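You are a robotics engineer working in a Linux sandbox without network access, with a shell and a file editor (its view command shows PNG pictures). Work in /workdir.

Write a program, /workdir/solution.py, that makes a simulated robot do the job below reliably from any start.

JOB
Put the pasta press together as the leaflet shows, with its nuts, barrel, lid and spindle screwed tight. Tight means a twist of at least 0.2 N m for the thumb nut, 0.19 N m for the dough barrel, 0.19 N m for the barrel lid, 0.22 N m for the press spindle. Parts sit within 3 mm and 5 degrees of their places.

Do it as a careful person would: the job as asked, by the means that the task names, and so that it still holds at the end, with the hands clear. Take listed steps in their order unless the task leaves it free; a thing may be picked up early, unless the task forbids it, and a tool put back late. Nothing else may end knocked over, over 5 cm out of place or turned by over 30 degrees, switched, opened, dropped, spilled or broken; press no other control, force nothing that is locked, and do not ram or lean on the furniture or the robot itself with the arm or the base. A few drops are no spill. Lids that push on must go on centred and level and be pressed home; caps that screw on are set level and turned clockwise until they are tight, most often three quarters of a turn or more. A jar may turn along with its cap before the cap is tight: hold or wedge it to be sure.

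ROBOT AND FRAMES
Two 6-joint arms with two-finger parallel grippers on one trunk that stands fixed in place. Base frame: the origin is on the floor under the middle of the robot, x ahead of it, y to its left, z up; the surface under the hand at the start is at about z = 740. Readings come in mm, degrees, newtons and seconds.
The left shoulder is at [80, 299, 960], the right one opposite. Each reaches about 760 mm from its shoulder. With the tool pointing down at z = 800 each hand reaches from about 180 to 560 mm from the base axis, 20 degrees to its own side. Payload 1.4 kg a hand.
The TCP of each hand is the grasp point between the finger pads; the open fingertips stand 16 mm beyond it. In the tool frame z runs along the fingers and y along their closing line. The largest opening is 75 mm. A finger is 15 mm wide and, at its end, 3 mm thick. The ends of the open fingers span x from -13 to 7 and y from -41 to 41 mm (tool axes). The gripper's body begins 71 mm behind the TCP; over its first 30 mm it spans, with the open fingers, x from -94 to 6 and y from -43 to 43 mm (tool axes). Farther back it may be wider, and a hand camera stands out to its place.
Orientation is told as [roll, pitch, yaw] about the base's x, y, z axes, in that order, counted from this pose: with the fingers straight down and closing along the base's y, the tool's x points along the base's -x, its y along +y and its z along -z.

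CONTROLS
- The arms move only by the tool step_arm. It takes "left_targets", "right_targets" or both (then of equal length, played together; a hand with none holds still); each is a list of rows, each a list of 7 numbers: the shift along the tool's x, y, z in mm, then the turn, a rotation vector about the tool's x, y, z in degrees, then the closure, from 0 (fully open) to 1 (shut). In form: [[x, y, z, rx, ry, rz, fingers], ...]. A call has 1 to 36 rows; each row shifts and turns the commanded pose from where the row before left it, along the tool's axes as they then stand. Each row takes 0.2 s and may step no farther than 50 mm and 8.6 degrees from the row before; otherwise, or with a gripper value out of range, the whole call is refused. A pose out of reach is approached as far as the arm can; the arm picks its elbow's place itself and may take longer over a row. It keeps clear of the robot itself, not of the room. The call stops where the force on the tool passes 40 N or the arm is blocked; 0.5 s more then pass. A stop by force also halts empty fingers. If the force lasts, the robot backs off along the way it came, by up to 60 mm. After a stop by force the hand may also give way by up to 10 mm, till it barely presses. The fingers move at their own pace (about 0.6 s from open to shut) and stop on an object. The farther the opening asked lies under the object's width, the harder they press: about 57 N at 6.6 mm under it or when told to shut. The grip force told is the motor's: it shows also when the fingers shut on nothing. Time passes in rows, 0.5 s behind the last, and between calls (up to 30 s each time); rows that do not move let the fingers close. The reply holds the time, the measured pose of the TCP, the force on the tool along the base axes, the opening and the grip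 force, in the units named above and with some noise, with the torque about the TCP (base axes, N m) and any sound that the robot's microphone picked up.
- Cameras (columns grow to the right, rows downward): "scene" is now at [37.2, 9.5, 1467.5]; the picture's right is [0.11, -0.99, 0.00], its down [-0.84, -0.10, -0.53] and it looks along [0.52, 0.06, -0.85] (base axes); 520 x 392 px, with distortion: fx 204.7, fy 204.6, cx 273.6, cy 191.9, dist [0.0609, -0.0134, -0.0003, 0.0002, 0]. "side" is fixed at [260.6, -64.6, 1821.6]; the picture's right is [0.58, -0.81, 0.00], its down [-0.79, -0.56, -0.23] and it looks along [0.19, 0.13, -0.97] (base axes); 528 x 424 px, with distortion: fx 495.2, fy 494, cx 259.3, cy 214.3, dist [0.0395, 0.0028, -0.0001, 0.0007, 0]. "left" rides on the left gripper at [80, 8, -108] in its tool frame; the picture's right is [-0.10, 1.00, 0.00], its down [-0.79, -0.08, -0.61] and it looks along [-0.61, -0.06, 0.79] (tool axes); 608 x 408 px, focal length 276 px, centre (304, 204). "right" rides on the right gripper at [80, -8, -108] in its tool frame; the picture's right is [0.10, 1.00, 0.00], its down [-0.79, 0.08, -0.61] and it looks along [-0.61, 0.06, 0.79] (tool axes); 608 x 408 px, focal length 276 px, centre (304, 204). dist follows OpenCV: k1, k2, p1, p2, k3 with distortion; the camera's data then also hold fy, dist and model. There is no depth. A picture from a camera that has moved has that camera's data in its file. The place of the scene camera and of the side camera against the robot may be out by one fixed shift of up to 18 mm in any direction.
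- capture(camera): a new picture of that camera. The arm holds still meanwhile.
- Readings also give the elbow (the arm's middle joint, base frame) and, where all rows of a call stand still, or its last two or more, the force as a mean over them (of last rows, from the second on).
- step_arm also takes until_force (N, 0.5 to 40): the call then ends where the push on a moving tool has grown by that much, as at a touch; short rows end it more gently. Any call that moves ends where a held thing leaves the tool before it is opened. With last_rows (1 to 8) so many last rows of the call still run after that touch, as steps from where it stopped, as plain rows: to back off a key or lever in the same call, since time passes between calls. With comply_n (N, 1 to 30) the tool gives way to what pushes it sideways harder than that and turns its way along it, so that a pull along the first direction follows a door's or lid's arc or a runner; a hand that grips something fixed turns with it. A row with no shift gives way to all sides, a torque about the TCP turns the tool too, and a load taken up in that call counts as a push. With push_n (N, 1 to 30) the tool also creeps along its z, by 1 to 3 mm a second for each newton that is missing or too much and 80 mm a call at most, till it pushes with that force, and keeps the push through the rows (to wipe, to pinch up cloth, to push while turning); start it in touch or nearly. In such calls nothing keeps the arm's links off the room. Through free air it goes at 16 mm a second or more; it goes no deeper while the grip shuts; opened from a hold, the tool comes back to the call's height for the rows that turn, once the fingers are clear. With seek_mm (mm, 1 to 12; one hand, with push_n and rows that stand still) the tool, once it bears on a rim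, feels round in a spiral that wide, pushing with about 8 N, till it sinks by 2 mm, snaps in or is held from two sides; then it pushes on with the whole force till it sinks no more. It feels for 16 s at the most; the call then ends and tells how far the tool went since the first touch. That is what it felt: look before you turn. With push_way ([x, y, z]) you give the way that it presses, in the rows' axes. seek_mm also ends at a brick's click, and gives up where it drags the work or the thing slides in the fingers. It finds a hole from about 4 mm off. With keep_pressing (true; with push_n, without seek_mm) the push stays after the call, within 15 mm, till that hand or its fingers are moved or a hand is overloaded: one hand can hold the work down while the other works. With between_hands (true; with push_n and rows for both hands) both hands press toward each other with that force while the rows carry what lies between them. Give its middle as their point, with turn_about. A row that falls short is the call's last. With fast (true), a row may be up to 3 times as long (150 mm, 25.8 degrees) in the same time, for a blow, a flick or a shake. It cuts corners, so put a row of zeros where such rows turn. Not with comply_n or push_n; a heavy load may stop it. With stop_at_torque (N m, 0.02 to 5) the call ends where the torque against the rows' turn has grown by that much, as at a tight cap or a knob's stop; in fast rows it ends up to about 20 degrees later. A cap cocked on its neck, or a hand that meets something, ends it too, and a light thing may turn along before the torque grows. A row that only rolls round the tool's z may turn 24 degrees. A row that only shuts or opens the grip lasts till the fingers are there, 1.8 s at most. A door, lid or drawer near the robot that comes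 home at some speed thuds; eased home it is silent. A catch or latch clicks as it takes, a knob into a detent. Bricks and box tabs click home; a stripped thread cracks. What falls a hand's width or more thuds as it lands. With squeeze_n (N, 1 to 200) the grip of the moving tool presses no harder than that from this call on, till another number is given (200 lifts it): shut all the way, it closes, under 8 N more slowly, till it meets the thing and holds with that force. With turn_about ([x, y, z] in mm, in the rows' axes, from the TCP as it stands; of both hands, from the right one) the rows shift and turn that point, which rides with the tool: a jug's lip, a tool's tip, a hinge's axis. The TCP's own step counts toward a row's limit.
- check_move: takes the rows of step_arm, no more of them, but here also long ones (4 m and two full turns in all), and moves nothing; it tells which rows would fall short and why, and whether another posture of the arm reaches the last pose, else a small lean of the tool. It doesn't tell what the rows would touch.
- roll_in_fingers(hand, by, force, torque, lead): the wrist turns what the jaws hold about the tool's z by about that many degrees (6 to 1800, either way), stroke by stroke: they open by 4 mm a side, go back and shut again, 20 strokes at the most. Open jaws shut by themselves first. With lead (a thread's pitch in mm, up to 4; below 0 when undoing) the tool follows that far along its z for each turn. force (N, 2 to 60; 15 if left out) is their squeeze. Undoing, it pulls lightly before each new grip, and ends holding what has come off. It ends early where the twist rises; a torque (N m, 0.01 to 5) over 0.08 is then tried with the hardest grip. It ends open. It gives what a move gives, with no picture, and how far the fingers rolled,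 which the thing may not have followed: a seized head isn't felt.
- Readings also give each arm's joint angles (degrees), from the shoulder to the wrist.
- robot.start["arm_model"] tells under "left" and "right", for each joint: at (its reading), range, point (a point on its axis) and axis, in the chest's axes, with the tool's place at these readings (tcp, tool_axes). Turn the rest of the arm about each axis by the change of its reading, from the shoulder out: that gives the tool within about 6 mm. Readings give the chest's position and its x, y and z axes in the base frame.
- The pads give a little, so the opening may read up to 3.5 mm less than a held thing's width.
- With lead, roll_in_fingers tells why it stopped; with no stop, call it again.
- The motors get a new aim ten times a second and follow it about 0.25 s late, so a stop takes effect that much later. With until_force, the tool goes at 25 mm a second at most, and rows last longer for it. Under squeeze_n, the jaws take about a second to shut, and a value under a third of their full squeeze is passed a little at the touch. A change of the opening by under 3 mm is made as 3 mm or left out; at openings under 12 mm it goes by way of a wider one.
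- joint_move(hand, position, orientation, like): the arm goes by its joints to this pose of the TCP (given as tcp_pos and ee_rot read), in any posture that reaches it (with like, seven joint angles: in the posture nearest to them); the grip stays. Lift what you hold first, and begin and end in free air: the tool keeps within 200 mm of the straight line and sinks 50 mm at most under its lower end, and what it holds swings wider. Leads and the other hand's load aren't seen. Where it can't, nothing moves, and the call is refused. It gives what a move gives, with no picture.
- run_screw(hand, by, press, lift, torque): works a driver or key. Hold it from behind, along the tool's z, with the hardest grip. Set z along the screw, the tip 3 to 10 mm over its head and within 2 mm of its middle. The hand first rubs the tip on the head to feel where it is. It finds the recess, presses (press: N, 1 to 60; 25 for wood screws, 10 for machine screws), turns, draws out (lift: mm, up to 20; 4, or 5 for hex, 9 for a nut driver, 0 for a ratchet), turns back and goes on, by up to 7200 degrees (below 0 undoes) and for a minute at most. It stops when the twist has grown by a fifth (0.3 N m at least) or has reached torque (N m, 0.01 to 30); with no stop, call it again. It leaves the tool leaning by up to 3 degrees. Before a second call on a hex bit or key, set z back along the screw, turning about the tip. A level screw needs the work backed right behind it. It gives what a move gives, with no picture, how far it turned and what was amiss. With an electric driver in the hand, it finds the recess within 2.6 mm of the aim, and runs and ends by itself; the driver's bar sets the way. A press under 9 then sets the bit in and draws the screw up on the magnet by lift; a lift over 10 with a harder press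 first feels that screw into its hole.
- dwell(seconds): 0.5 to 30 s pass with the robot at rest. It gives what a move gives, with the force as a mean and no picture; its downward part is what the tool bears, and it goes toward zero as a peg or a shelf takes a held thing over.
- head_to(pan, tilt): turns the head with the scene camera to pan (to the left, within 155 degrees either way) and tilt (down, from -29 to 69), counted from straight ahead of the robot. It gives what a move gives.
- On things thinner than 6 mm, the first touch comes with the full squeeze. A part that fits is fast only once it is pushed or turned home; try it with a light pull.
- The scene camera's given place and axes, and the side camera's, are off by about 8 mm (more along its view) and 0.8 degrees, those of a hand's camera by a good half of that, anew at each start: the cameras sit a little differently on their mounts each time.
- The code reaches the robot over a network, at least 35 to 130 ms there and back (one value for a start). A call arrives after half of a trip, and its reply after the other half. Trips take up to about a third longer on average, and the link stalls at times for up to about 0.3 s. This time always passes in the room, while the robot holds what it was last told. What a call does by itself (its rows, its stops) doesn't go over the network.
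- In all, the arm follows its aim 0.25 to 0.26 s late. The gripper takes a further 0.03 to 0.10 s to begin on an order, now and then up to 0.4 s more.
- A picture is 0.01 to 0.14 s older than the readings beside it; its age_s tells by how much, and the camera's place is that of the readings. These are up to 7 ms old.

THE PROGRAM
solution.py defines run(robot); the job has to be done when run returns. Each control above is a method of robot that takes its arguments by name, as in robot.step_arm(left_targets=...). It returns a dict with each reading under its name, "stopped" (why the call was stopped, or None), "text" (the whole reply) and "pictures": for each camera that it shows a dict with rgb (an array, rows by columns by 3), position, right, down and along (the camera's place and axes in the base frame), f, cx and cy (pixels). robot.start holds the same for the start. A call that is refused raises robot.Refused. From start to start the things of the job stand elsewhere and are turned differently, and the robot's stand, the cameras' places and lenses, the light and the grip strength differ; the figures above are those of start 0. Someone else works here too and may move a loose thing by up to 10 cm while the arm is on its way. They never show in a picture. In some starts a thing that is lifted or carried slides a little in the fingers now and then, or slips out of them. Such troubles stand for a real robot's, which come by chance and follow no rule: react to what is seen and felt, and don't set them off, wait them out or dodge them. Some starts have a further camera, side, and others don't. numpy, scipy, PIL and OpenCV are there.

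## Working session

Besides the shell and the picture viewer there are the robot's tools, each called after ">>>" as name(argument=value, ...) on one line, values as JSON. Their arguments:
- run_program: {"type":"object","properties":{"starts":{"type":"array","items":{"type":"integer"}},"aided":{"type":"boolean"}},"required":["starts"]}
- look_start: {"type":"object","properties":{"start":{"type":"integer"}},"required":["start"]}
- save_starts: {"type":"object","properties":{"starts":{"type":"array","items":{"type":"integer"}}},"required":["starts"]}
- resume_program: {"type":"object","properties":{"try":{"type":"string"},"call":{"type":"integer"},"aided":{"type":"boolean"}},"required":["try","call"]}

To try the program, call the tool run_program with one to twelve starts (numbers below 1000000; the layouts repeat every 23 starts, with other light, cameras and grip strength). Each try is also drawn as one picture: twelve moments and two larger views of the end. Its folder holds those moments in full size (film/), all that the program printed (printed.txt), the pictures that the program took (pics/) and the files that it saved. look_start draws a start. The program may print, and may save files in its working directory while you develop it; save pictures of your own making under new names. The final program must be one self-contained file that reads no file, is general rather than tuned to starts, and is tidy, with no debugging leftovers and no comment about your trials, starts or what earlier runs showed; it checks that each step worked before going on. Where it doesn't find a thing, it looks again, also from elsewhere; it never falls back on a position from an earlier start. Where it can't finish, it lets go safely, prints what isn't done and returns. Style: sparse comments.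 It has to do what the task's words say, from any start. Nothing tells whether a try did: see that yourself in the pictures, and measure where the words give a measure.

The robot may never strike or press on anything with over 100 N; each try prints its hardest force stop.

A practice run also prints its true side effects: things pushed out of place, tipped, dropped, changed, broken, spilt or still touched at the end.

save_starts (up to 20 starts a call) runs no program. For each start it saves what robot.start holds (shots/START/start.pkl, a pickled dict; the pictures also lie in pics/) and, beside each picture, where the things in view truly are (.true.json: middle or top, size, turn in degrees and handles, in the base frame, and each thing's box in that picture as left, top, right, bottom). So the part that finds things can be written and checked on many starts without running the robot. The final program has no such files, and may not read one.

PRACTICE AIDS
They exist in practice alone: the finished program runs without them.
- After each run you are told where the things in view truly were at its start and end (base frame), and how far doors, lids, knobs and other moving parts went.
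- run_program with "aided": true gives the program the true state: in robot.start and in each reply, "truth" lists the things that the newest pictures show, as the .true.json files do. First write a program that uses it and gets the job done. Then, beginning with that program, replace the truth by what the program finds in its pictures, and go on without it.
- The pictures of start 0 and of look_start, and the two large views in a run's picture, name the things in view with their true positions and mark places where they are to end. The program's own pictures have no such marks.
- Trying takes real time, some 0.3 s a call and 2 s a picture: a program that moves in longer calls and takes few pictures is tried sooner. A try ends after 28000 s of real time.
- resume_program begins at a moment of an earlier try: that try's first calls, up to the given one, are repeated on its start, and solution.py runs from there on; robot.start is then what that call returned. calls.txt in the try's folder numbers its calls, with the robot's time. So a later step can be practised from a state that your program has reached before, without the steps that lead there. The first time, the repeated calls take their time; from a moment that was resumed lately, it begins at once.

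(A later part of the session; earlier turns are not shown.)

```bash
cd /workdir; for s in 114 115 116 118; do echo == $s; grep -E "DROPPED|examined|inspected|RIGHTING|ASIDE|SETBACK|send stopped|INSERT (plate|dish|die|lid)" runs/055_start$s/out.txt | awk '/DROPPED/{f=1} f' | sed 's/hold=Hold([^)]*)//g; s/\([0-9]\.[0-9]\)[0-9]\{4,\}/\1/g' | cut -c1-190 | head -26; done
```

```text
== 114
426s #272 DROPPED plate (70, 60)
426s #272 SETBACK dropped for the test
458s #288 examined plate [0.22 0.24 0.15 0.22 0.27 0.14] [421.49  70.82 748.65] 0.0 
458s #288 examined plate [0.82 0.83 0.8  0.81 0.83 0.81] [358.82  33.11 767.65] 26.37 
458s #288 INSERT plate 0 0.52 left Grip(yaw=-18.3, tilt=10, ) Grip(yaw=320.4, tilt=10, )
499s #304 DROPPED plate (20, 15)
499s #304 SETBACK dropped for the test
528s #320 examined plate [0.35 0.34 0.34 0.34 0.34 0.3 ] [385.86 -20.49 748.65] 0.0 
528s #320 examined plate [0.91 0.88 0.85 0.9  0.89 0.84] [381.09  -6.28 767.82] 26.51 
528s #320 INSERT plate 0 0.34 left Grip(yaw=-32.0, tilt=20, ) Grip(yaw=333.9, tilt=20, )
== 115
498s #312 DROPPED plate (-20, -55)
498s #312 SETBACK dropped for the test
527s #328 examined plate [0.42 0.58 0.23 0.41 0.59 0.22] [273.17  -0.13 748.64] 0.0 
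527s #328 examined plate [0.79 0.92 0.92 0.77 0.92 0.92] [216.03 -35.01 765.2 ] 21.72 
527s #328 INSERT plate 0 2.71 left Grip(yaw=-148.6, tilt=38, ) Grip(yaw=-53.6, tilt=38, )
555s #335 send stopped ["left hand out of reach, approached as far as the arm can: row 3 (row 3: the arm would meet the robot's body; short by 4.0 mm and 0.0 degrees)"] [ 1.4 -0.1  3.1] [ 0.
556s #337 send stopped ["left hand out of reach, approached as far as the arm can: row 2 (row 2: the arm would meet the robot's body; short by 4.0 mm and 0.0 degrees)"] [ 2.3 -1.9  2.4] [ 0.
557s #338 SETBACK the left arm was stopped: out of reach
594s #354 examined plate [0.48 0.39 0.43 0.53 0.43 0.45] [756.02   2.09 748.64] 0.0 
606s #360 examined plate [0.48 0.34 0.38 0.48 0.33 0.38] [ 746.31 -103.66  748.65] 0.0 
644s #371 examined plate [0.56 0.42 0.4  0.57 0.42 0.3 ] [287.91  10.04 748.68] 0.0 
644s #371 examined plate [0.93 0.89 0.47 0.93 0.89 0.46] [216.26 -35.53 765.2 ] 21.59 
644s #371 INSERT plate 0 2.63 left Grip(yaw=-148.6, tilt=38, ) Grip(yaw=-53.7, tilt=38, )
672s #379 send stopped ["left hand out of reach, approached as far as the arm can: row 3 (row 3: the arm would meet the robot's body; short by 6.0 mm and 0.0 degrees)"] [ 1.5 -0.5  2.6] [ 0.
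674s #381 send stopped ["left hand out of reach, approached as far as the arm can: row 2 (row 2: the arm would meet the robot's body; short by 7.0 mm and 2.0 degrees)"] [ 0.9 -0.9  2.7] [0.0
675s #382 SETBACK the left arm was stopped: out of reach
712s #398 examined plate [0.49 0.37 0.48 0.48 0.34 0.47] [758.3    2.46 748.65] 0.0 
724s #404 examined plate [0.49 0.33 0.27 0.5  0.23 0.27] [ 748.91 -108.44  748.64] 0.0 
756s #414 examined plate [0.51 0.49 0.39 0.52 0.48 0.38] [757.05 -97.12 748.63] 0.0 
770s #420 examined plate [0.02 0.05 0.11 0.02 0.06 0.11] [ 655.68 -437.34  748.65] 0.0 
779s #422 examined plate [0.42 0.43] [216.9  -32.29 768.65] 0.0 
791s #428 examined plate [0.21 0.2  0.19 0.16 0.2  0.2 ] [216.9  -32.29 843.65] 0.0 
791s #428 examined plate [0.2  0.44 0.47 0.17 0.42 0.49] [198.88   3.88 823.4 ] 57.13 
800s #430 examined plate [0.44 0.45] [216.9  -32.29 760.65] 0.0 
906s #483 examined plate [0.4  0.39 0.35 0.41 0.42 0.36] [758.86 199.9  748.65] 0.0 
906s #483 examined plate [0.83 0.84 0.65 0.85 0.83 0.64] [757.26 151.45 730.29] 33.23 
== 116
271s #145 DROPPED dish (70, 30)
271s #145 SETBACK dropped for the test
297s #161 examined dish [0.41 0.32 0.24 0.4  0.35 0.2 ] [360.64 -23.6  765.  ] 0.0 
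297s #161 examined dish [0.6  0.62 0.43 0.59 0.65 0.41] [366.65  -5.86 795.47] 49.84 
316s #167 examined dish [0.21 0.35 0.28 0.23 0.35 0.29] [368.04 -32.27 753.  ] 0.0 
316s #167 examined dish [0.93 0.97 1.   1.   1.   0.99] [363.14  -7.94 797.51] 66.79 
363s #180 examined nut [0.95 0.96 0.89 0.96 0.98 0.86] [ 329.34 -298.46  746.95] 0.0 
387s #190 examined nut [0.92 0.9  0.84 0.9  0.93 0.84] [ 437.88 -357.63  746.95] 0.0 
387s #190 RIGHTING dish 4.95 left Grip(yaw=180, tilt=-70, ) Grip(yaw=180, tilt=-70, ) (array([287.74, 162.2 , 789.8 ]), 90.0)
415s #202 SETBACK the dish is not where it was
436s #216 examined dish [0.4  0.4  0.48 0.41 0.44 0.46] [392.55  16.13 753.  ] 0.0 
436s #216 examined dish [1.   1.   0.99 1.   1.   0.99] [386.97  15.61 759.52] 15.28 
436s #216 ASIDE dish 0.06 right Grip(yaw=68.0, tilt=10, ) Grip(yaw=39.6, tilt=10, ) [ 470. -185.]
521s #263 INSERT dish 0 0.54 right Grip(yaw=-8.1, tilt=10, ) Grip(yaw=13.6, tilt=10, )
705s #408 INSERT plate 0 0.17 right Grip(yaw=10.8, tilt=20, ) Grip(yaw=32.7, tilt=20, )
728s #423 DROPPED plate (35, -10)
728s #423 SETBACK dropped for the test
755s #439 examined plate [0.35 0.43 0.45 0.38 0.41 0.47] [340.5  -99.5  748.65] 0.0 
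755s #439 examined plate [0.87 0.83 0.87 0.88 0.83 0.86] [ 340.52 -103.29  768.77] 27.58 
755s #439 INSERT plate 0 0.34 right Grip(yaw=-0.2, tilt=10, ) Grip(yaw=6.3, tilt=10, )
== 118
365s #224 DROPPED dish (30, -15)
365s #224 SETBACK dropped for the test
395s #240 examined dish [0.94 0.85 0.97 0.93 0.83 0.96] [315.18 -38.45 770.31] 0.68 (321,-39 z18-44 yaw77 tilt0)
395s #240 ASIDE dish 0.08 right Grip(yaw=69.6, tilt=10, ) Grip(yaw=41.5, tilt=10, ) [ 470. -170.]
433s #262 INSERT dish 0 0.29 right Grip(yaw=29.3, tilt=0, ) Grip(yaw=71.9, tilt=0, )
584s #387 INSERT plate 0 1.08 right Grip(yaw=-19.3, tilt=38, ) Grip(yaw=56.9, tilt=38, )
606s #400 DROPPED plate (60, 0)
606s #400 SETBACK dropped for the test
634s #416 examined plate [0.5  0.42 0.41 0.5  0.37 0.49] [395.84 -18.35 748.65] 0.0 
634s #416 examined plate [0.87 0.93 0.88 0.89 0.93 0.88] [395.04 -28.34 766.03] 24.24 
634s #416 INSERT plate 0 0.59 right Grip(yaw=51.1, tilt=30, ) Grip(yaw=399.0, tilt=30, )
798s #489 send stopped [] [-1.6  0.9  0.4] [-0.06  0.03 -0.2 ]
932s #545 send stopped [] [-2.2 -2.1 -0.6] [-0.11 -0.02 -0.15]
1089s #620 send stopped [] [-2.9 -2.5 -0.4] [ 0.09 -0.04 -0.23]
1098s #630 INSERT die 0 2.49 left Grip(yaw=-32.9, tilt=0, ) Grip(yaw=-54.8, tilt=0, )
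1130s #649 DROPPED die (45, 30)
1130s #649 SETBACK dropped for the test
1151s #661 examined die [0.88 0.88] [418.32 -28.63 762.21] 89.53 
1151s #661 RIGHTING die 5.97 left Grip(yaw=0, tilt=104, ) Grip(yaw=0, tilt=104, ) (array([311.78, 142.01, 761.5 ]), 90.0)
1209s #686 examined die [0.87 0.82 0.84 0.86 0.82 0.83] [313.01 146.28 761.24] 90.75 
1209s #686 RIGHTING die 0.04 left Grip(yaw=0, tilt=60, ) Grip(yaw=-19.9, tilt=60, ) (array([422.19, 161.02, 747.35]), 19.9)
1227s #688 SETBACK the die is not where it was
1264s #703 examined die [0.81 0.85 0.76 0.81 0.87 0.77] [312.92 146.23 761.38] 90.49 
1264s #703 RIGHTING die 0.04 left Grip(yaw=0, tilt=60, ) Grip(yaw=-19.9, tilt=60, ) (array([422.19, 161.02, 747.35]), 19.9)
1282s #705 SETBACK the die is not where it was
1319s #720 examined die [0.79 0.94 0.86 0.83 0.93 0.89] [312.89 146.37 761.27] 90.6 
```

View /workdir/runs/055_start115/film.png

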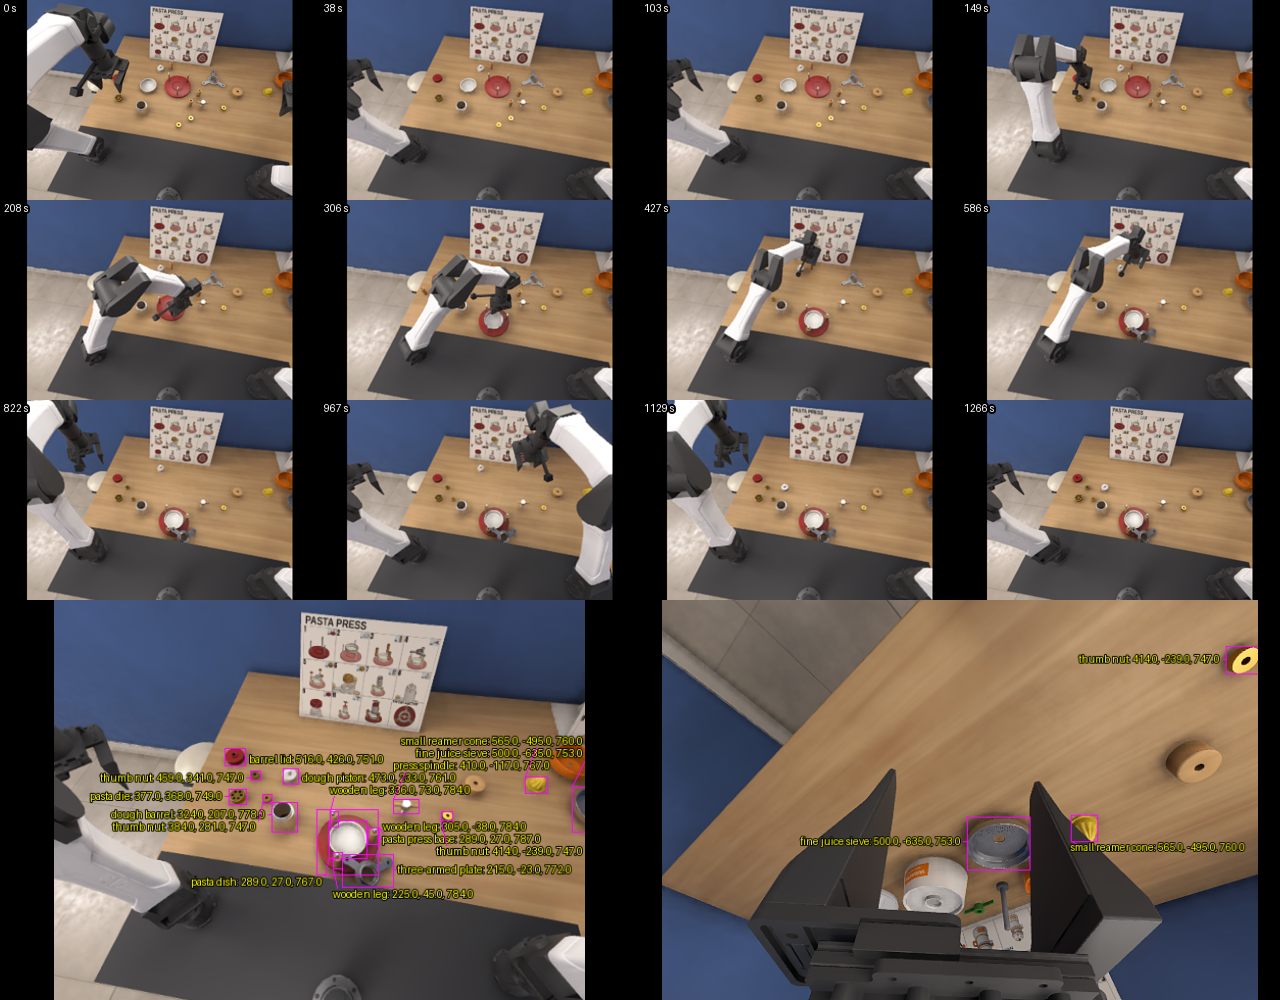

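```bash
cd /workdir/dev; cp solution_053.py ../solution.py; ls; grep -n "leaning_pose\|UPENDED_HOLDS\|def tipped\|def floors\|def part_balls" -r src
```

```text
boxpose.py
build.py
cal.py
cal1.py
cal2.py
capt.py
crop.py
dry.py
e.py
e_big.py
exp
fake.py
fing.py
fing2.py
geo1.py
geo2.py
geo3.py
geo4.py
harness.py
hd.py
hist.py
index.py
k1.py
k2.py
kin0.py
lib.py
lint.py
mont.py
pecks.py
refine.py
reg.py
sends.py
sends2.py
setbacks.py
sheet.py
sl.py
slips.py
solution_034.py
solution_040.py
solution_048.py
solution_053.py
src
src_bak1
src_bak2
src_bak3
src_bak4
src_bak5
src_bak6
src_bak7
src_bak8
sub.py
t1.py
t10.py
t11.py
t12.py
t13.py
t14.py
t15.py
t16.py
t17.py
t18.py
t19.py
t2.py
t20.py
t21.py
t22.py
t23.py
t24.py
t25.py
t26.py
t27.py
t28.py
t29.py
t3.py
t30.py
t31.py
t32.py
t33.py
t34.py
t35.py
t36.py
t37.py
t38.py
t39.py
t4.py
t40.py
t41.py
t42.py
t43.py
t44.py
t45.py
t46.py
t47.py
t48.py
t49.py
t5.py
t6.py
t7.py
t8.py
t9.py
vis0.py
zoom.py
src/f_plans.py:16:UPENDED_HOLDS = dict(nut=Hold(2, 26.6, 48), die=Hold(0, 43, 64), barrel=Hold(22, 57.6, 75), piston=Hold(3, 44, 64),
src/f_plans.py:44:def tipped(T):
src/f_plans.py:181:    hold = UPENDED_HOLDS[thing.kind]
src/d_finding.py:137:def leaning_pose(pics, shape, foot):
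src/e_arm.py:22:def part_balls(shape, T):
src/g_hands.py:116:            world.place(thing, leaning_pose(pics, thing.shape, foot), [2, 2, 2, 3, 3, 3 * (thing.shape.period > 0)])
src/g_hands.py:120:    def floors(self):
```

```bash
cd /workdir/dev; cat src/d_finding.py
```

```text
# ---------------------------------------------------------------- finding things

def annulus(inner, outer):
    reach = int(outer / CELL) + 1
    r = CELL * np.hypot(*np.mgrid[-reach:reach + 1, -reach:reach + 1])
    kernel = np.float32(ramp(r - inner, -1, 1) * ramp(outer - r, -1, 1) if inner else ramp(outer - r, -1, 1))
    return kernel / kernel.sum()


def peaks(score, least):
    """The highest spots of a map of the table, as (score, xy)."""
    cells = np.argwhere((score == cv2.dilate(score, np.ones((13, 13)))) & (score > least))
    return sorted(((score[tuple(c)], MAP_CORNER + CELL * c) for c in cells), key=best_first)[:8]


def best_first(scored):
    return -scored[0]


def hints(pic, shape, floor=TABLE):
    """Places where the picture has the colours of an upright shape."""
    def share(name, inner, outer, z):
        kernel = annulus(inner, outer)
        shown = cv2.filter2D(pic.from_above(pic.clear, floor + z), -1, kernel)
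        coloured = cv2.filter2D(pic.from_above(pic.colour(name) * pic.clear, floor + z), -1, kernel)
        return coloured / (255 * np.maximum(shown, .7))

    score = np.prod([share(*patch) for patch in shape.patches], 0)
    name, _, outer, z = shape.patches[0]
    if name != "wood" and floor == TABLE:
        score *= 1 - .9 * share(name, 1.2 * outer + 7, 1.2 * outer + 15, z)
    return peaks(cv2.GaussianBlur(score, (0, 0), 1), .25)


def unexplained(world, pics, free):
    """Spots on the once bare table where the pictures show edges that belong to no known thing."""
    logs = count = 0
    for pic in pics:
        clear = pic.clear.copy()
        for thing, A in world.scene(pic).items():
            rims = part_balls(thing.shape, A)[:, :3]
            if rims[:, 2].min() > 20:
                cv2.fillConvexPoly(clear, cv2.convexHull(np.int32(pic.pixels(rims))), 0)
        clear = cv2.erode(clear, np.ones((7, 7)))
        slope = np.sqrt(pic.slopes[..., 0] + pic.slopes[..., 2]) / (pic.image.mean(2) + 20)
        edges, shown = (cv2.GaussianBlur(pic.from_above(image, TABLE + 14) * (free > 4), (0, 0), 6)
                        for image in (ramp(slope, .04, .1) * clear, clear))
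        logs, count = logs + shown ** 2 * np.log(edges / (shown + .1) + .02), count + shown ** 2
    return peaks(np.exp((logs + .3 * np.log(.02)) / (count + .3)), .06)


def likeness(world, pic, shape, T, slack, frames):
    """How well a shape near the frame T explains a picture, with the shift that it asks for; None if unseen."""
    A = inv(pic.camera) @ T
    middle = apply(A, [[0, 0, shape.patches[0][3]]])
    if not 40 < middle[0, 2] < 600 or norm(pic.pixels(middle) - pic.centre) > 330:
        return None
    X, u, n, sure = pic.edges(shape, A)
    blockers = world.blockers(frames, A, shape)
    shown = pic.visible(X, blockers)
    if np.average(shown, weights=sure) < .65:
        return None
    step, score = pic.best_shift(u[shown], n[shown], sure[shown], np.eye(2) * (slack * pic.f / middle[0, 2]) ** 2)

    def share(name, inner, outer, z, blockers):
        spots = np.vstack([circle(inner + (outer - inner) * k, 12, 60 * k) for k in (.2, .5, .8)])
        X = apply(A, np.c_[spots, np.full(len(spots), z)])
        X = X[pic.visible(X, blockers)]
        return pic.sample(pic.colour(name), pic.pixels(X) + step).mean() / 255 if len(X) >= 6 else .6

    score *= .25 + .75 * min(share(*patch, blockers) for patch in shape.patches)
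    if T[2, 3] < TABLE + 1:
        score *= ramp(share("wood", shape.radius + 5, shape.radius + 15, 0, blockers + [(shape, A)]), 0, .6)
    top = apply(pic.camera, middle[0])
    return max(score, 0), (pic.on_plane(pic.pixels(middle)[0] + step, top[2]) - top)[:2]


def verdict(world, scenes, shape, T, slack):
    """The score of a place over all pictures, and the place made better."""
    fits = [fit for pic, frames in scenes if (fit := likeness(world, pic, shape, T, slack, frames))]
    if not fits:
        return 0, T
    scores = np.array([fit[0] for fit in fits])
    score = (scores ** 2).sum() / (scores.sum() + .1) * min(1, .3 + np.mean(scores > .2))
    return score, shift(*np.average([fit[1] for fit in fits], 0, scores ** 3 + 1e-9), 0) @ T


def best_turn(world, pics, shape, xy, slack):
    def score(yaw):
        return verdict(world, scenes, shape, resting(shape, xy, yaw), slack)[0]

    scenes = [(pic, {}) for pic in sorted(pics, key=lambda pic: norm(pic.camera[:2, 3] - xy))[:10]]
    return max(max(range(0, shape.period, 4), key=score) + np.arange(-2, 3), key=score)


def open_holes(pic, T):
    """Above 0 if the top of a die at T shows all six holes, below 0 if one is blind, as on its underside."""
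    A = inv(pic.camera) @ T @ shift(0, 0, SHAPES["die"].height)
    darkness = pic.sample(pic.colour("spotted"), pic.pixels(apply(A, np.c_[HOLES, np.zeros(6)]))) / 255
    return (darkness.min() - .4) * ramp(inv(A)[2, 3] / norm(A[:3, 3]), .25, .6)


def best_pose(world, pics, thing, xy):
    """Of all the ways to rest on the table near xy, the one that explains most edges in the pictures."""
    def judge(pic, T, slack):
        A = inv(pic.camera) @ T
        X, u, n, sure = pic.edges(shape, A, world.blockers(scenes[pic], A, shape))
        if len(u) < 8:
            return 0, T
        step, _ = pic.best_shift(u, n, sure, np.eye(2) * (slack * pic.f / A[2, 3]) ** 2)
        there, here = (pic.on_plane(u.mean(0) + k * step, apply(pic.camera, X.mean(0))[2]) for k in (1, 0))
        return (pic.support(u + step, n) - .3 * sure).sum(), shift(*there - here) @ T

    def total(T):
        return sum(judge(pic, T, 1.5)[0] for pic in pics)

    shape, scenes, poses = thing.shape, {pic: world.scene(pic) for pic in pics}, []
    middle = shift(0, 0, shape.height / 2)
    for slack in (5 + shape.radius / 3, 3):
        for tip, pic in product((0, *TIPS.get(thing.kind, ())), pics):
            yaws = range(0, 360 if tip % 180 or tip and shape.period else shape.period or 1, 10)
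            for _, T in sorted((judge(pic, resting(shape, xy, yaw, tip), slack) for yaw in yaws), key=best_first)[:3]:
                poses += [(total(T), T) for T in [spun(T, (T @ middle)[:3, 3], angle) for angle in (-4, 0, 4)]]
        best = min(poses, key=best_first)[1]
        xy = (best @ middle)[:2, 3]
    TRACE("best pose", sorted({k: round(s) for s, k in sorted((s, round(lean(T))) for s, T in poses)}.items()))
    if thing.kind == "die":
        best = max((best @ frame(rz(roll)) for roll in range(0, 60, 3)), key=total)
        TRACE("holes", [[round(open_holes(pic, judge(pic, T, 1.5)[1]), 2) for pic in pics] for T in (best, best @ middle @ frame(rx(180)) @ inv(middle))])
        return max(best, best @ middle @ frame(rx(180)) @ inv(middle),
                   key=lambda T: sum(open_holes(pic, judge(pic, T, 1.5)[1]) for pic in pics))
    return best


def leaning_pose(pics, shape, foot):
    """The slanting pose on or over a spot that explains most edges, found by ever finer random draws."""
    def frames(draws):
        R = Rotation.from_rotvec(draws[:, 3:] * [1, 1, 0], degrees=True) * Rotation.from_rotvec(draws[:, 3:] * UP, degrees=True)
        return R.as_matrix(), draws[:, :3] - R.apply(UP * shape.height / 2)

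    def scores(pic, draws, blur):
        xx, xy, yy = cv2.split(pic.slopes)
        edges = cv2.GaussianBlur(np.dstack([xx - yy, 2 * xy]) * (pic.clear / (xx + yy + 60))[..., None], (0, 0), blur)
        (R, p), back = frames(draws), inv(pic.camera)
        points, ways, sure = outline(shape, R[0].T @ (pic.camera[:3, 3] - p[0]), shape.radius / 25 + blur / 2)
        R, p = np.float32(back[:3, :3] @ R).transpose(0, 2, 1), np.float32(apply(back, p))[:, None]
        u, ahead = (pic.pixels(np.float32(X) @ R + p) for X in (points, points + .5 * ways))
        (a, b), (x, y) = np.moveaxis(pic.sample(edges, u), 2, 0), np.moveaxis(ahead - u, 2, 0)
        return (a * (y * y - x * x) - 2 * b * x * y) / (x * x + y * y + 1e-9) @ sure

    random, reach = np.random.default_rng(0), 15 + shape.radius / 3
    spread = np.array([reach, reach, 30, 32, 32, shape.period / 2])
    draws = np.r_[np.zeros((1, 6)), spread * random.uniform(-1, 1, (24000, 6))]
    draws[:, :3] += foot + UP * (20 + shape.height / 2)
    for blur, width, kept in ((4, .15, 600), (3, .1, 200), (2.5, .08, 80), (2, .06, 40), (1.5, .04, 15), (1, .02, 1)):
        best = draws[np.argsort(-sum(scores(pic, draws, blur) for pic in pics))[:kept]]
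        draws = np.r_[best, best[np.arange(8000) % kept] + width * spread * random.normal(size=(8000, 6))]
    return frame(*(part[0] for part in frames(best)))


def candidates(world, pics, thing, slack, floor=TABLE):
    """Likely places of an upright part on the table or, on a higher floor, on the press, as (score, frame)."""
    def vacant(xy):
        if floor == TABLE:
            return all(norm(xy - p) > t.shape.core for t, p in places.items() if t.parent is None)
        return (norm(xy - places[world.one("base")]) < DISC.radius
                and all(norm(xy - p) > shape.core for t, p in places.items() if t.kind == thing.kind))

    shape, scenes = world.with_riders(thing), [(pic, world.scene(pic)) for pic in pics]
    places, tried, found = {t: world.pose(t)[:2, 3] for t in world.things if t.known}, [], []
    for _, xy, pic in sorted(((*hint, pic) for pic in pics for hint in hints(pic, shape, floor)), key=best_first):
        if vacant(xy) and sum(norm(xy - p) < 6 + slack for p in tried) < 2:
            tried.append(xy)
            score, T = min((verdict(world, [(pic, {})], shape, resting(shape, xy, yaw, 0, floor), 2.5)
                            for yaw in range(0, shape.period or 1, int(np.clip(shape.period / 18, 1, 10)))), key=best_first)
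            if score > .15:
                found.append(verdict(world, scenes, shape, T, slack))
    return found


def locate(world, pics, slack, least=.3):
    """Gives the things whose places are not known the best free candidates."""
    kinds = {t.kind: t for t in world.things if not t.known}
    found = [(*c, kind) for kind, thing in kinds.items() for c in candidates(world, pics, thing, slack)]
    taken = []
    for score, T, kind in sorted(found, key=best_first):
        xy, thing = T[:2, 3], next((t for t in world.all(kind) if not t.known), None)
        if thing and score > least and all(norm(xy - p) > .8 * (r + thing.shape.core) for p, r in taken):
            shape, yaw = world.with_riders(thing), heading(world.pose(thing)[:, 0])
            if shape.period:
                yaw += wrap(best_turn(world, pics, shape, xy, 1.5) - yaw, shape.period)
            world.stand(thing, xy, yaw, slack + 1)
            taken.append((xy, shape.core))


def find_mount(world, pics):
    """Tries a camera at several distances from its fingers, and keeps the place that fits them best."""
    def fitted(pic, depth):
        world.x[world.slots[pic.side][MOUNT][2]] = depth
        pic.prepare(*world.cameras(pic, world.x))
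        x, _, matches = world.fit(pic, [None])
        return matches[None], x

    world.x = min((fitted(*pair) for pair in product(pics, range(-24, 25, 4))), key=best_first)[1]


def calibrate(world, pics):
    """Learns the arms' errors and the parts' places together, beginning with the base's red disc."""
    def go_through():
        for pic in sorted(pics, key=lambda pic: norm(pic.camera[:3, 3] - world.pose(base)[:3, 3])):
            world.observe(pic)

    base = world.one("base")
    for side in SIDES.values():
        find_mount(world, [pic for pic in pics if pic.side == side][:4])
    for pic in pics:
        world.observe(pic)
    spots = [xy for pic in pics for score, xy in hints(pic, DISC)[:1] if score > .5]
    if not spots:
        return
    base.shape = DISC
    world.stand(base, np.median(spots, 0), 0, 25)
    for slack, least in ((5, .45), (2, .3), (1.5, .3)):
        go_through()
        go_through()
        locate(world, pics, slack, least)
        world.doubt(.3)
        if slack == 2:
            base.shape = SHAPES["base"]
            for thing in (t for t in world.things if t.known and t.shape.period):
                xy = world.pose(thing)[:2, 3]
                world.stand(thing, xy, best_turn(world, pics, thing.shape, xy, 1), 2, 2)
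    go_through()
```

```bash
cd /workdir/dev; cat src/g_hands.py
```

```text
# ---------------------------------------------------------------- looking, taking and putting

# Poses from which the left hand looks over the table: x, y, z, yaw, tilt. The right hand mirrors them.
SURVEY = [(290, 380, 1000, 5, 0), (400, 400, 980, -70, 12), (440, 400, 990, 15, 12), (530, 280, 990, 0, 28),
          (470, 110, 990, -10, 24), (400, 120, 970, 45, 10), (270, 170, 1000, 10, 0), (330, 150, 1000, -35, 0),
          (280, 110, 990, -80, 0)]
PARK = (230, 500, 1000, 45, 0)
FLOORS = dict(base=(12, 95), dish=(20,), plate=(82,), barrel=(159,))  # where a falling part may land on the press
GAZE = np.array([-.61, 0, .79])  # where the camera looks, past the TCP


def station(side, x, y, z, yaw, tilt):
    return frame(pointing(side * yaw, tilt), [x, side * y, z])


def seen(thing, least=.5):
    return (thing.match or 0) >= least


class Hands(Rig):
    def __init__(self, robot):
        super().__init__(robot)
        self.free = self.active = self.busy = None
        self.rounds = self.hauls = 0

    def use(self, arm):
        """Parks the other arm."""
        if arm is not self.active:
            if self.active:
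                self.active.travel(station(self.active.side, *PARK))
            self.active = arm
            arm.sync()

    def look(self, arm, turned=None):
        """Takes a picture and learns from it; one thing in it may have been turned."""
        pic = arm.look()
        if turned and turned.shape.period and turned.kind != "base":
            self.world.find_heading(pic, turned)
        self.world.observe(pic)
        for thing in self.world.things:
            if thing.match is not None:
                thing.misses = 0 if seen(thing) else thing.misses + 1
        SHOW(self, pic)
        return pic

    def survey(self):
        """Pictures of the whole table, each time from other places."""
        change, pics = np.array([-15, 20, 0, 12, 3]) * (0, 1, -1)[self.rounds % 3], []
        self.rounds += 1
        for arm in self.arms:
            self.use(arm)
            arm.opening = 75
            for pose in SURVEY + [PARK]:
                arm.travel(station(arm.side, *(pose + change)))
                pics.append(arm.look() if self.free is None else self.look(arm))
        return pics

    def pick_out(self, pics):
        """Finds upright things whose places are not known."""
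        world = self.world
        missing = [t for t in world.things if not t.known]
        locate(world, pics, 2)
        found = [t for t in missing if t.known]
        for pic in pics if found else ():
            world.observe(pic)
        world.strangers = [s for s in world.strangers if all(gaps_to(world, t, np.array(s[:2])) > 30 for t in found)]
        TRACE("picked out", [(t.kind, t.known and self.world.pose(t)[:2, 3]) for t in missing])

    def views(self, point, distance, low=0, turned=None):
        """Pictures of a point from several sides, some of them from lower down."""
        arm = min(self.arms, key=lambda arm: reach(arm.side, point[:2]) - 90 * (arm is self.active))
        for aside, tilt in ((0, 0), (-40, low), (40, low), (80, 0), (-80, 0), (0, -20), (-50, -15), (50, -15)):
            R = pointing(heading(point - shoulder(arm.side)) + aside, tilt)
            T = frame(R, point - distance * R @ GAZE)
            if reach(arm.side, T[:2, 3]) > 215:
                q = arm.near(T)
                if clearance(arm.balls(q, self.world.tool(arm.side, q, np.zeros(6)), 75), obstacles(self.world)) > 12:
                    self.use(arm)
                    arm.opening = 75
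                    arm.travel(T)
                    yield self.look(arm, turned)

    def inspect(self, thing):
        """Measures anew how a part sits on the press; tells whether it is seen there."""
        top, matches = apply(self.world.pose(thing), UP * thing.shape.height), []
        self.world.loosen(thing, [1, 1, 3, 2, 2, 4 * (thing.shape.period > 0)])
        for _ in islice(self.views(top, 60 + .5 * (TABLE + 160 - top[2]), 20, thing), 5):
            if thing.match is not None:
                matches.append(thing.match)
            if len(matches) > 1 and not .45 < np.mean(matches) < .7:
                break
        TRACE("inspected", thing.kind, np.array(matches), self.world.local(thing)[:3, 3], TRUTH(thing.kind))
        return bool(matches) and np.mean(matches) > .62

    def examine(self, thing, T):
        """Looks closely at a place; tells whether the part is there, and notes how it rests."""
        def confirm(least):
            matches = []
            for pic in pics * 2:
                world.observe(pic)
                matches += [thing.match] * (thing.match is not None)
            thing.known = bool(matches) and np.mean(matches) > least
            TRACE("examined", thing.kind, np.array(matches), apply(world.pose(thing), UP * thing.shape.height / 2), lean(world.pose(thing)), TRUTH(thing.kind))

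        world, foot = self.world, T[:3, 3]
        world.lay(thing, T, 0)
        pics = list(islice(self.views(foot + 12 * UP, 60 + thing.shape.height, 22), 3))
        thing.known = False
        if pics:
            world.lay(thing, T if foot[2] > TABLE + 1 else best_pose(world, pics, thing, foot[:2]), 2.5)
            confirm(.62)
        props = [t for t in world.things if t.known and gaps_to(world, t, foot[:2]) < thing.shape.radius + 15]
        if len(pics) > 1 and props and not thing.known:
            world.place(thing, leaning_pose(pics, thing.shape, foot), [2, 2, 2, 3, 3, 3 * (thing.shape.period > 0)])
            confirm(.75)
        return thing.known

    def floors(self):
        return [TABLE + z for kind, heights in FLOORS.items() for z in heights
                if kind == "base" or self.world.one(kind).fitted]

    def spot(self, thing, pics, fell_on_press, tried):
        """Looks for a thing in these pictures, and examines the likeliest places not yet tried."""
        world = self.world
        if thing.kind == "base":
            self.pick_out(pics)
            return thing.known
        floors = [TABLE] + self.floors() * bool(fell_on_press)
        upright = sorted((c for z in floors for c in candidates(world, pics, thing, 2, z)), key=best_first)
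        odd = unexplained(world, pics, self.free)
        TRACE("spots", [(round(s, 2), T[:3, 3].round()) for s, T in upright[:3]], [(round(s, 2), xy) for s, xy in odd[:4]])
        places = [T for score, T in upright if score > .27][:2] + [resting(thing.shape, xy) for _, xy in odd]
        for T in islice((T for T in places if all(norm(T[:3, 3] - p) > 12 for p in tried)), 2 + len(pics) // 6):
            tried.append(T[:3, 3])
            if self.examine(thing, T):
                return True
        return False

    def refind(self, thing):
        """Looks for a thing round where it was, then all over the table."""
        last, pics, tried = np.r_[self.world.pose(thing)[:2, 3], TABLE], [], []
        over_press = gaps_to(self.world, self.world.one("base"), last[:2]) < 40
        thing.known = False
        for pic in islice(self.views(last, 285), 4):
            pics.append(pic)
            if len(pics) > 1 and self.spot(thing, pics, over_press, tried):
                return
        for z in self.floors()[::-1] if over_press and thing.kind != "base" else ():
            if self.examine(thing, resting(thing.shape, last[:2], 0, 0, z)):
                return
        if not self.spot(thing, self.survey(), True, tried):
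            raise Setback(f"the {thing.kind} was not found")

    def sight(self, arm, thing, spread=0):
        """Looks at a thing from where the arm stands."""
        self.world.loosen(thing, [spread, spread, 0, 0, 0, spread * (thing.shape.period > 0)])
        self.look(arm, spread and thing)
        if not seen(thing):
            raise Setback(f"the {thing.kind} is not where it was")

    def check_table(self):
        """A part that has been moved may now stand in the hand's way."""
        if gone := strays(self.world):
            raise Setback(f"the {gone[0].kind} is no longer seen on the table")

    def come_to(self, arm, thing, grip, foot=(0, 0, 0), far=55):
        """Brings the open fingers round a thing."""
        def goal():
            T = self.world.pose(thing)
            turned = wrap(heading(T[:, 0]) - planned, 180) if thing.kind == "spindle" and not toppled(T) else 0
            return tool_on(T @ shift(*foot), grip._replace(yaw=grip.yaw + turned))

        planned = heading(self.world.pose(thing)[:, 0])
        self.check_table()
        self.use(arm)
        self.busy, arm.taken_by, arm.opening = thing, grip, grip.hold.opening
        arm.travel(backed(goal(), far))
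        self.sight(arm, thing, 2)
        arm.glide(backed(goal(), far / 2))
        self.sight(arm, thing)
        self.check_table()
        arm.settle(backed(goal(), far / 2), PINCH, across=3, along=6, twist=5, tilt=2.5, tries=4)
        arm.glide(goal(), step=8)
        arm.settle(goal(), PINCH, across=2, along=2.5, twist=4, tilt=1.5, tries=4)
        self.sight(arm, thing)
        arm.settle(goal(), PINCH, across=1.2, along=1.5, twist=4)
        if norm(apply(arm.tool(), PINCH) - apply(goal(), PINCH)) > 9:
            raise Setback(f"the fingers do not get to the {thing.kind}")

    def take(self, move):
        world, arm, thing, grip = self.world, move.arm, move.thing, move.take
        self.come_to(arm, thing, grip)
        L = inv(arm.tool()) @ world.pose(thing)
        TRACE("take", thing.kind, "pinch at", apply(L, [0, 0, grip.hold.pinch]), "lean", turn_of(arm.tool()[:3, :3] @ tool_on(world.pose(thing), grip)[:3, :3].T))
        arm.grip(0)
        TRACE("gap", arm.gap, arm.squeeze)
        if not arm.grips():
            raise Setback(f"the {thing.kind} is not between the fingers")
        spot = grip.hold.pinch * UP - 46.9 * grip.hold.wall * inv(L)[:3, 1] * [1, 1, 0]
        L = shift(0, -apply(L, spot)[1], 0) @ L
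        world.place(thing, L, [2, 1, 1.5, 3, 2, 2] if grip.hold.wall else [.7, .6, .5, 1.5, 1.2, 1.5], arm.side)
        arm.held = thing
        arm.follow([arm.near(raised(arm.tool(), by)) for by in (8, 20, 35)])
        self.check_hold(arm)

    def check_hold(self, arm):
        """Makes sure that the thing is still held, and finds where it lies in the fingers."""
        world, thing = self.world, arm.held
        if not arm.grips(6):
            raise Setback(f"the {thing.kind} slipped out")
        world.loosen(thing, [.3, .1, .3, .3, .8, .3])
        pic = self.look(arm)
        for size in (1, 2.5):
            if not seen(thing, .87 if size == 1 else .7):
                world.reconsider(pic, thing, size * np.array([1.5, .2, 2.5, .6, 3, 1.2]))
        TRACE("held", thing.match, world.local(thing)[:3, 3], turn_of(world.local(thing)[:3, :3] @ thing.axes.T), arm.gap, "truth", TRUTH(thing.kind))
        if not seen(thing):
            raise Setback(f"the {thing.kind} is not seen in the fingers")

    def carrying(self, move, target):
        """The tool's frame that has the held thing at the target."""
        L = self.world.local(move.thing)
        yaw = heading((grip_frame(UP, move.put) @ L)[:, 0])
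        if move.thing.kind == "plate":
            yaw += wrap(heading(target[:, 0]) - yaw, 120)
        return tipped(target) @ frame(rz(yaw)) @ inv(L)

    def let_go(self, arm):
        """Opens the fingers; returns the thing's last frame."""
        thing, arm.held = arm.held, None
        T = arm.tool() @ self.world.local(thing)
        self.world.lay(thing, T, 1.5)
        arm.relax()
        arm.grip(min(arm.taken_by.hold.width + 16, 75))
        return T

    def withdraw(self, arm, by=65):
        start = arm.tool()
        arm.follow([arm.near(backed(start, k)) for k in np.linspace(0, by, int(by / 12) + 1)[1:]])

    def set_down(self, move):
        arm, thing = move.arm, move.thing
        arm.travel(raised(self.carrying(move, move.target), 25))
        self.check_hold(arm)
        goal = raised(self.carrying(move, move.target), 5)
        arm.glide(goal, step=8)
        arm.settle(goal, self.world.local(thing)[:3, 3], across=6, along=3, twist=15)
        arm.dip((arm.tool() @ self.world.local(thing))[2, 3] - move.target[2, 3] + 2)
        TRACE("set down", (arm.tool() @ self.world.local(thing))[:3, 3], lean(arm.tool() @ self.world.local(thing)))
        self.let_go(arm)
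        self.withdraw(arm)

    def plan_aside(self, arm, thing, holds, sides=(), way=None):
        """A move to a bare spot that this arm and the arms on these sides reach."""
        T = arm.tool() @ self.world.local(thing) if thing is arm.held else self.world.pose(thing)
        best = NO_MOVE
        for rank, spot in enumerate(spare_spots(self.world, self.free, thing, T[:2, 3], {arm.side, *sides}, way)[:20:4]):
            move = plan_move(arm, thing, [resting(thing.shape, spot, heading(T[:, 0]))], holds)
            cost = move.cost + .2 * rank + sum(max(reach(side, spot) - 430, 0) / 30 for side in sides)
            if cost < best.cost:
                best = move._replace(cost=cost)
            if best.cost < 2 + .4 * rank:
                break
        return best

    def set_aside(self, thing, sides=(), way=None):
        """Moves a thing to a bare spot or, if it is hemmed in, one of its neighbours."""
        xy = self.world.pose(thing)[:2, 3]
        near = [t for t in loose_things(self.world)
                if t.kind in PARTS and t is not thing and gaps_to(self.world, t, xy) < thing.shape.radius + 90]
        for part in [thing] + sorted(near, key=lambda t: gaps_to(self.world, t, xy)):
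            move = cheapest(self.plan_aside(arm, part, list(plan_takes(arm, part, TILTS)), sides, way) for arm in self.arms)
            TRACE("ASIDE", part.kind, move.cost, move.arm and move.arm.name, move.take, move.put, None if move.target is None else move.target[:2, 3])
            if move.cost < np.inf:
                self.take(move)
                self.set_down(move)
                self.sight(move.arm, part)
                return
        raise Setback(f"there is no way to move the {thing.kind}")

    def stand_up(self, thing):
        """Sets a toppled part upright, in several moves if need be."""
        def middle():
            return apply(world.pose(thing), UP * thing.shape.height / 2)[:2]

        world = self.world
        for _ in range(6):
            if not toppled(world.pose(thing)):
                return
            spots = {arm: [middle()] + well_apart(spare_spots(world, self.free, thing, middle(), [arm.side]), 5)
                     for arm in self.arms}
            move = plan_righting(self.arms, thing, spots)
            TRACE("RIGHTING", thing.kind, move.cost, move.arm and move.arm.name, move.take, move.put, None if move.target is None else (move.target[:3, 3], lean(move.target)))
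            if move.cost == np.inf:
                break
            self.take(move)
            self.set_down(move)
            if not self.examine(thing, resting(thing.shape, middle())):
                self.refind(thing)
        if toppled(world.pose(thing)):
            raise Setback(f"there is no way to stand the {thing.kind} up")

    def free_hand(self):
        """Sets down what the working hand holds and draws it back."""
        arm = self.active
        thing = arm.held
        arm.sync()
        if thing and arm.grips(8) and abs(arm.taken_by.tilt) <= TILTS[-1]:
            move = self.plan_aside(arm, thing, [[(0, arm.taken_by)]])
            if move.cost < np.inf:
                self.set_down(move)
                return
        if thing and arm.grips(8):
            arm.glide(raised(arm.tool(), TABLE - part_balls(thing.shape, arm.tool() @ self.world.local(thing))[:, 2].min()))
        if thing:
            self.let_go(arm)
        elif not arm.opening:
            arm.grip(min(arm.gap + 18, 75))
        if arm.tool()[2, 3] < 985:
            self.withdraw(arm, 75)

    def haul(self, site):
        """Pulls the base toward the site by one of its rods."""
        world, base = self.world, self.world.one("base")
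        cost, arm, grip, way = plan_haul(self.arms, site)
        if cost == np.inf:
            raise Setback("no rod of the base can be reached")
        TRACE("HAUL", cost, arm.name, grip, way[0], way[-1])
        foot = apply(inv(world.pose(base)), way[0])
        self.come_to(arm, base, grip, foot, 62)
        arm.grip(0)
        if not arm.grips():
            raise Setback("the rod is not between the fingers")
        goal, start, lag = grip_frame(way[-1], grip), arm.tool(), np.zeros(6)
        for q in arm.line(start, goal, 18) + [arm.near(goal)] * 4:
            if (goal - arm.tool())[:2, 3] @ (goal - start)[:2, 3] < 5 * norm((goal - start)[:2, 3]):
                break
            if arm.send(np.linspace(arm.aim, q + lag, 4)[1:]):
                break
            lag = np.clip(arm.aim - arm.q, -15, 15)
        TRACE("hauled", arm.tool()[:3, 3], goal[:3, 3], lag, arm.force)
        arm.relax()
        B = world.pose(base)
        world.stand(base, B[:2, 3] + apply(arm.tool(), PINCH)[:2] - way[0, :2], heading(B[:, 0]), 0)
        arm.grip(30)
        self.withdraw(arm, 80)
        self.refind(base)
        TRACE("base now", world.pose(base)[:2, 3], heading(world.pose(base)[:, 0]), TRUTH("base"))

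    def bring_base(self):
        """Clears a way for the base and pulls it to where both arms can work over it."""
        world, base, site = self.world, self.world.one("base"), None
        for _ in range(14):
            middle = world.pose(base)[:2, 3]
            near, far = sorted(reach(side, middle) for side in (1, -1))
            there = middle[0] > 255 and 300 < near < 378 + 3 * max(self.hauls - 4, 0) and far < 405 + 15 * self.hauls
            if site is None and not there:
                site = plan_site(world, self.free)
            way = middle[None] if there else corridor(world, site)
            blockers = [t for t in in_the_way(world, way, margin_at_end=16 if there else 24) if t.kind in PARTS]
            TRACE("SITE", site, there, [t.kind for t in blockers])
            if blockers:
                self.set_aside(min(blockers, key=lambda t: world.pose(t)[0, 3]), way=way)
            elif there:
                return
            else:
                self.hauls += 1
                self.haul(site)
            CHECKPOINT(self, "bring_base")
        raise Setback("the base does not come to its site")
```

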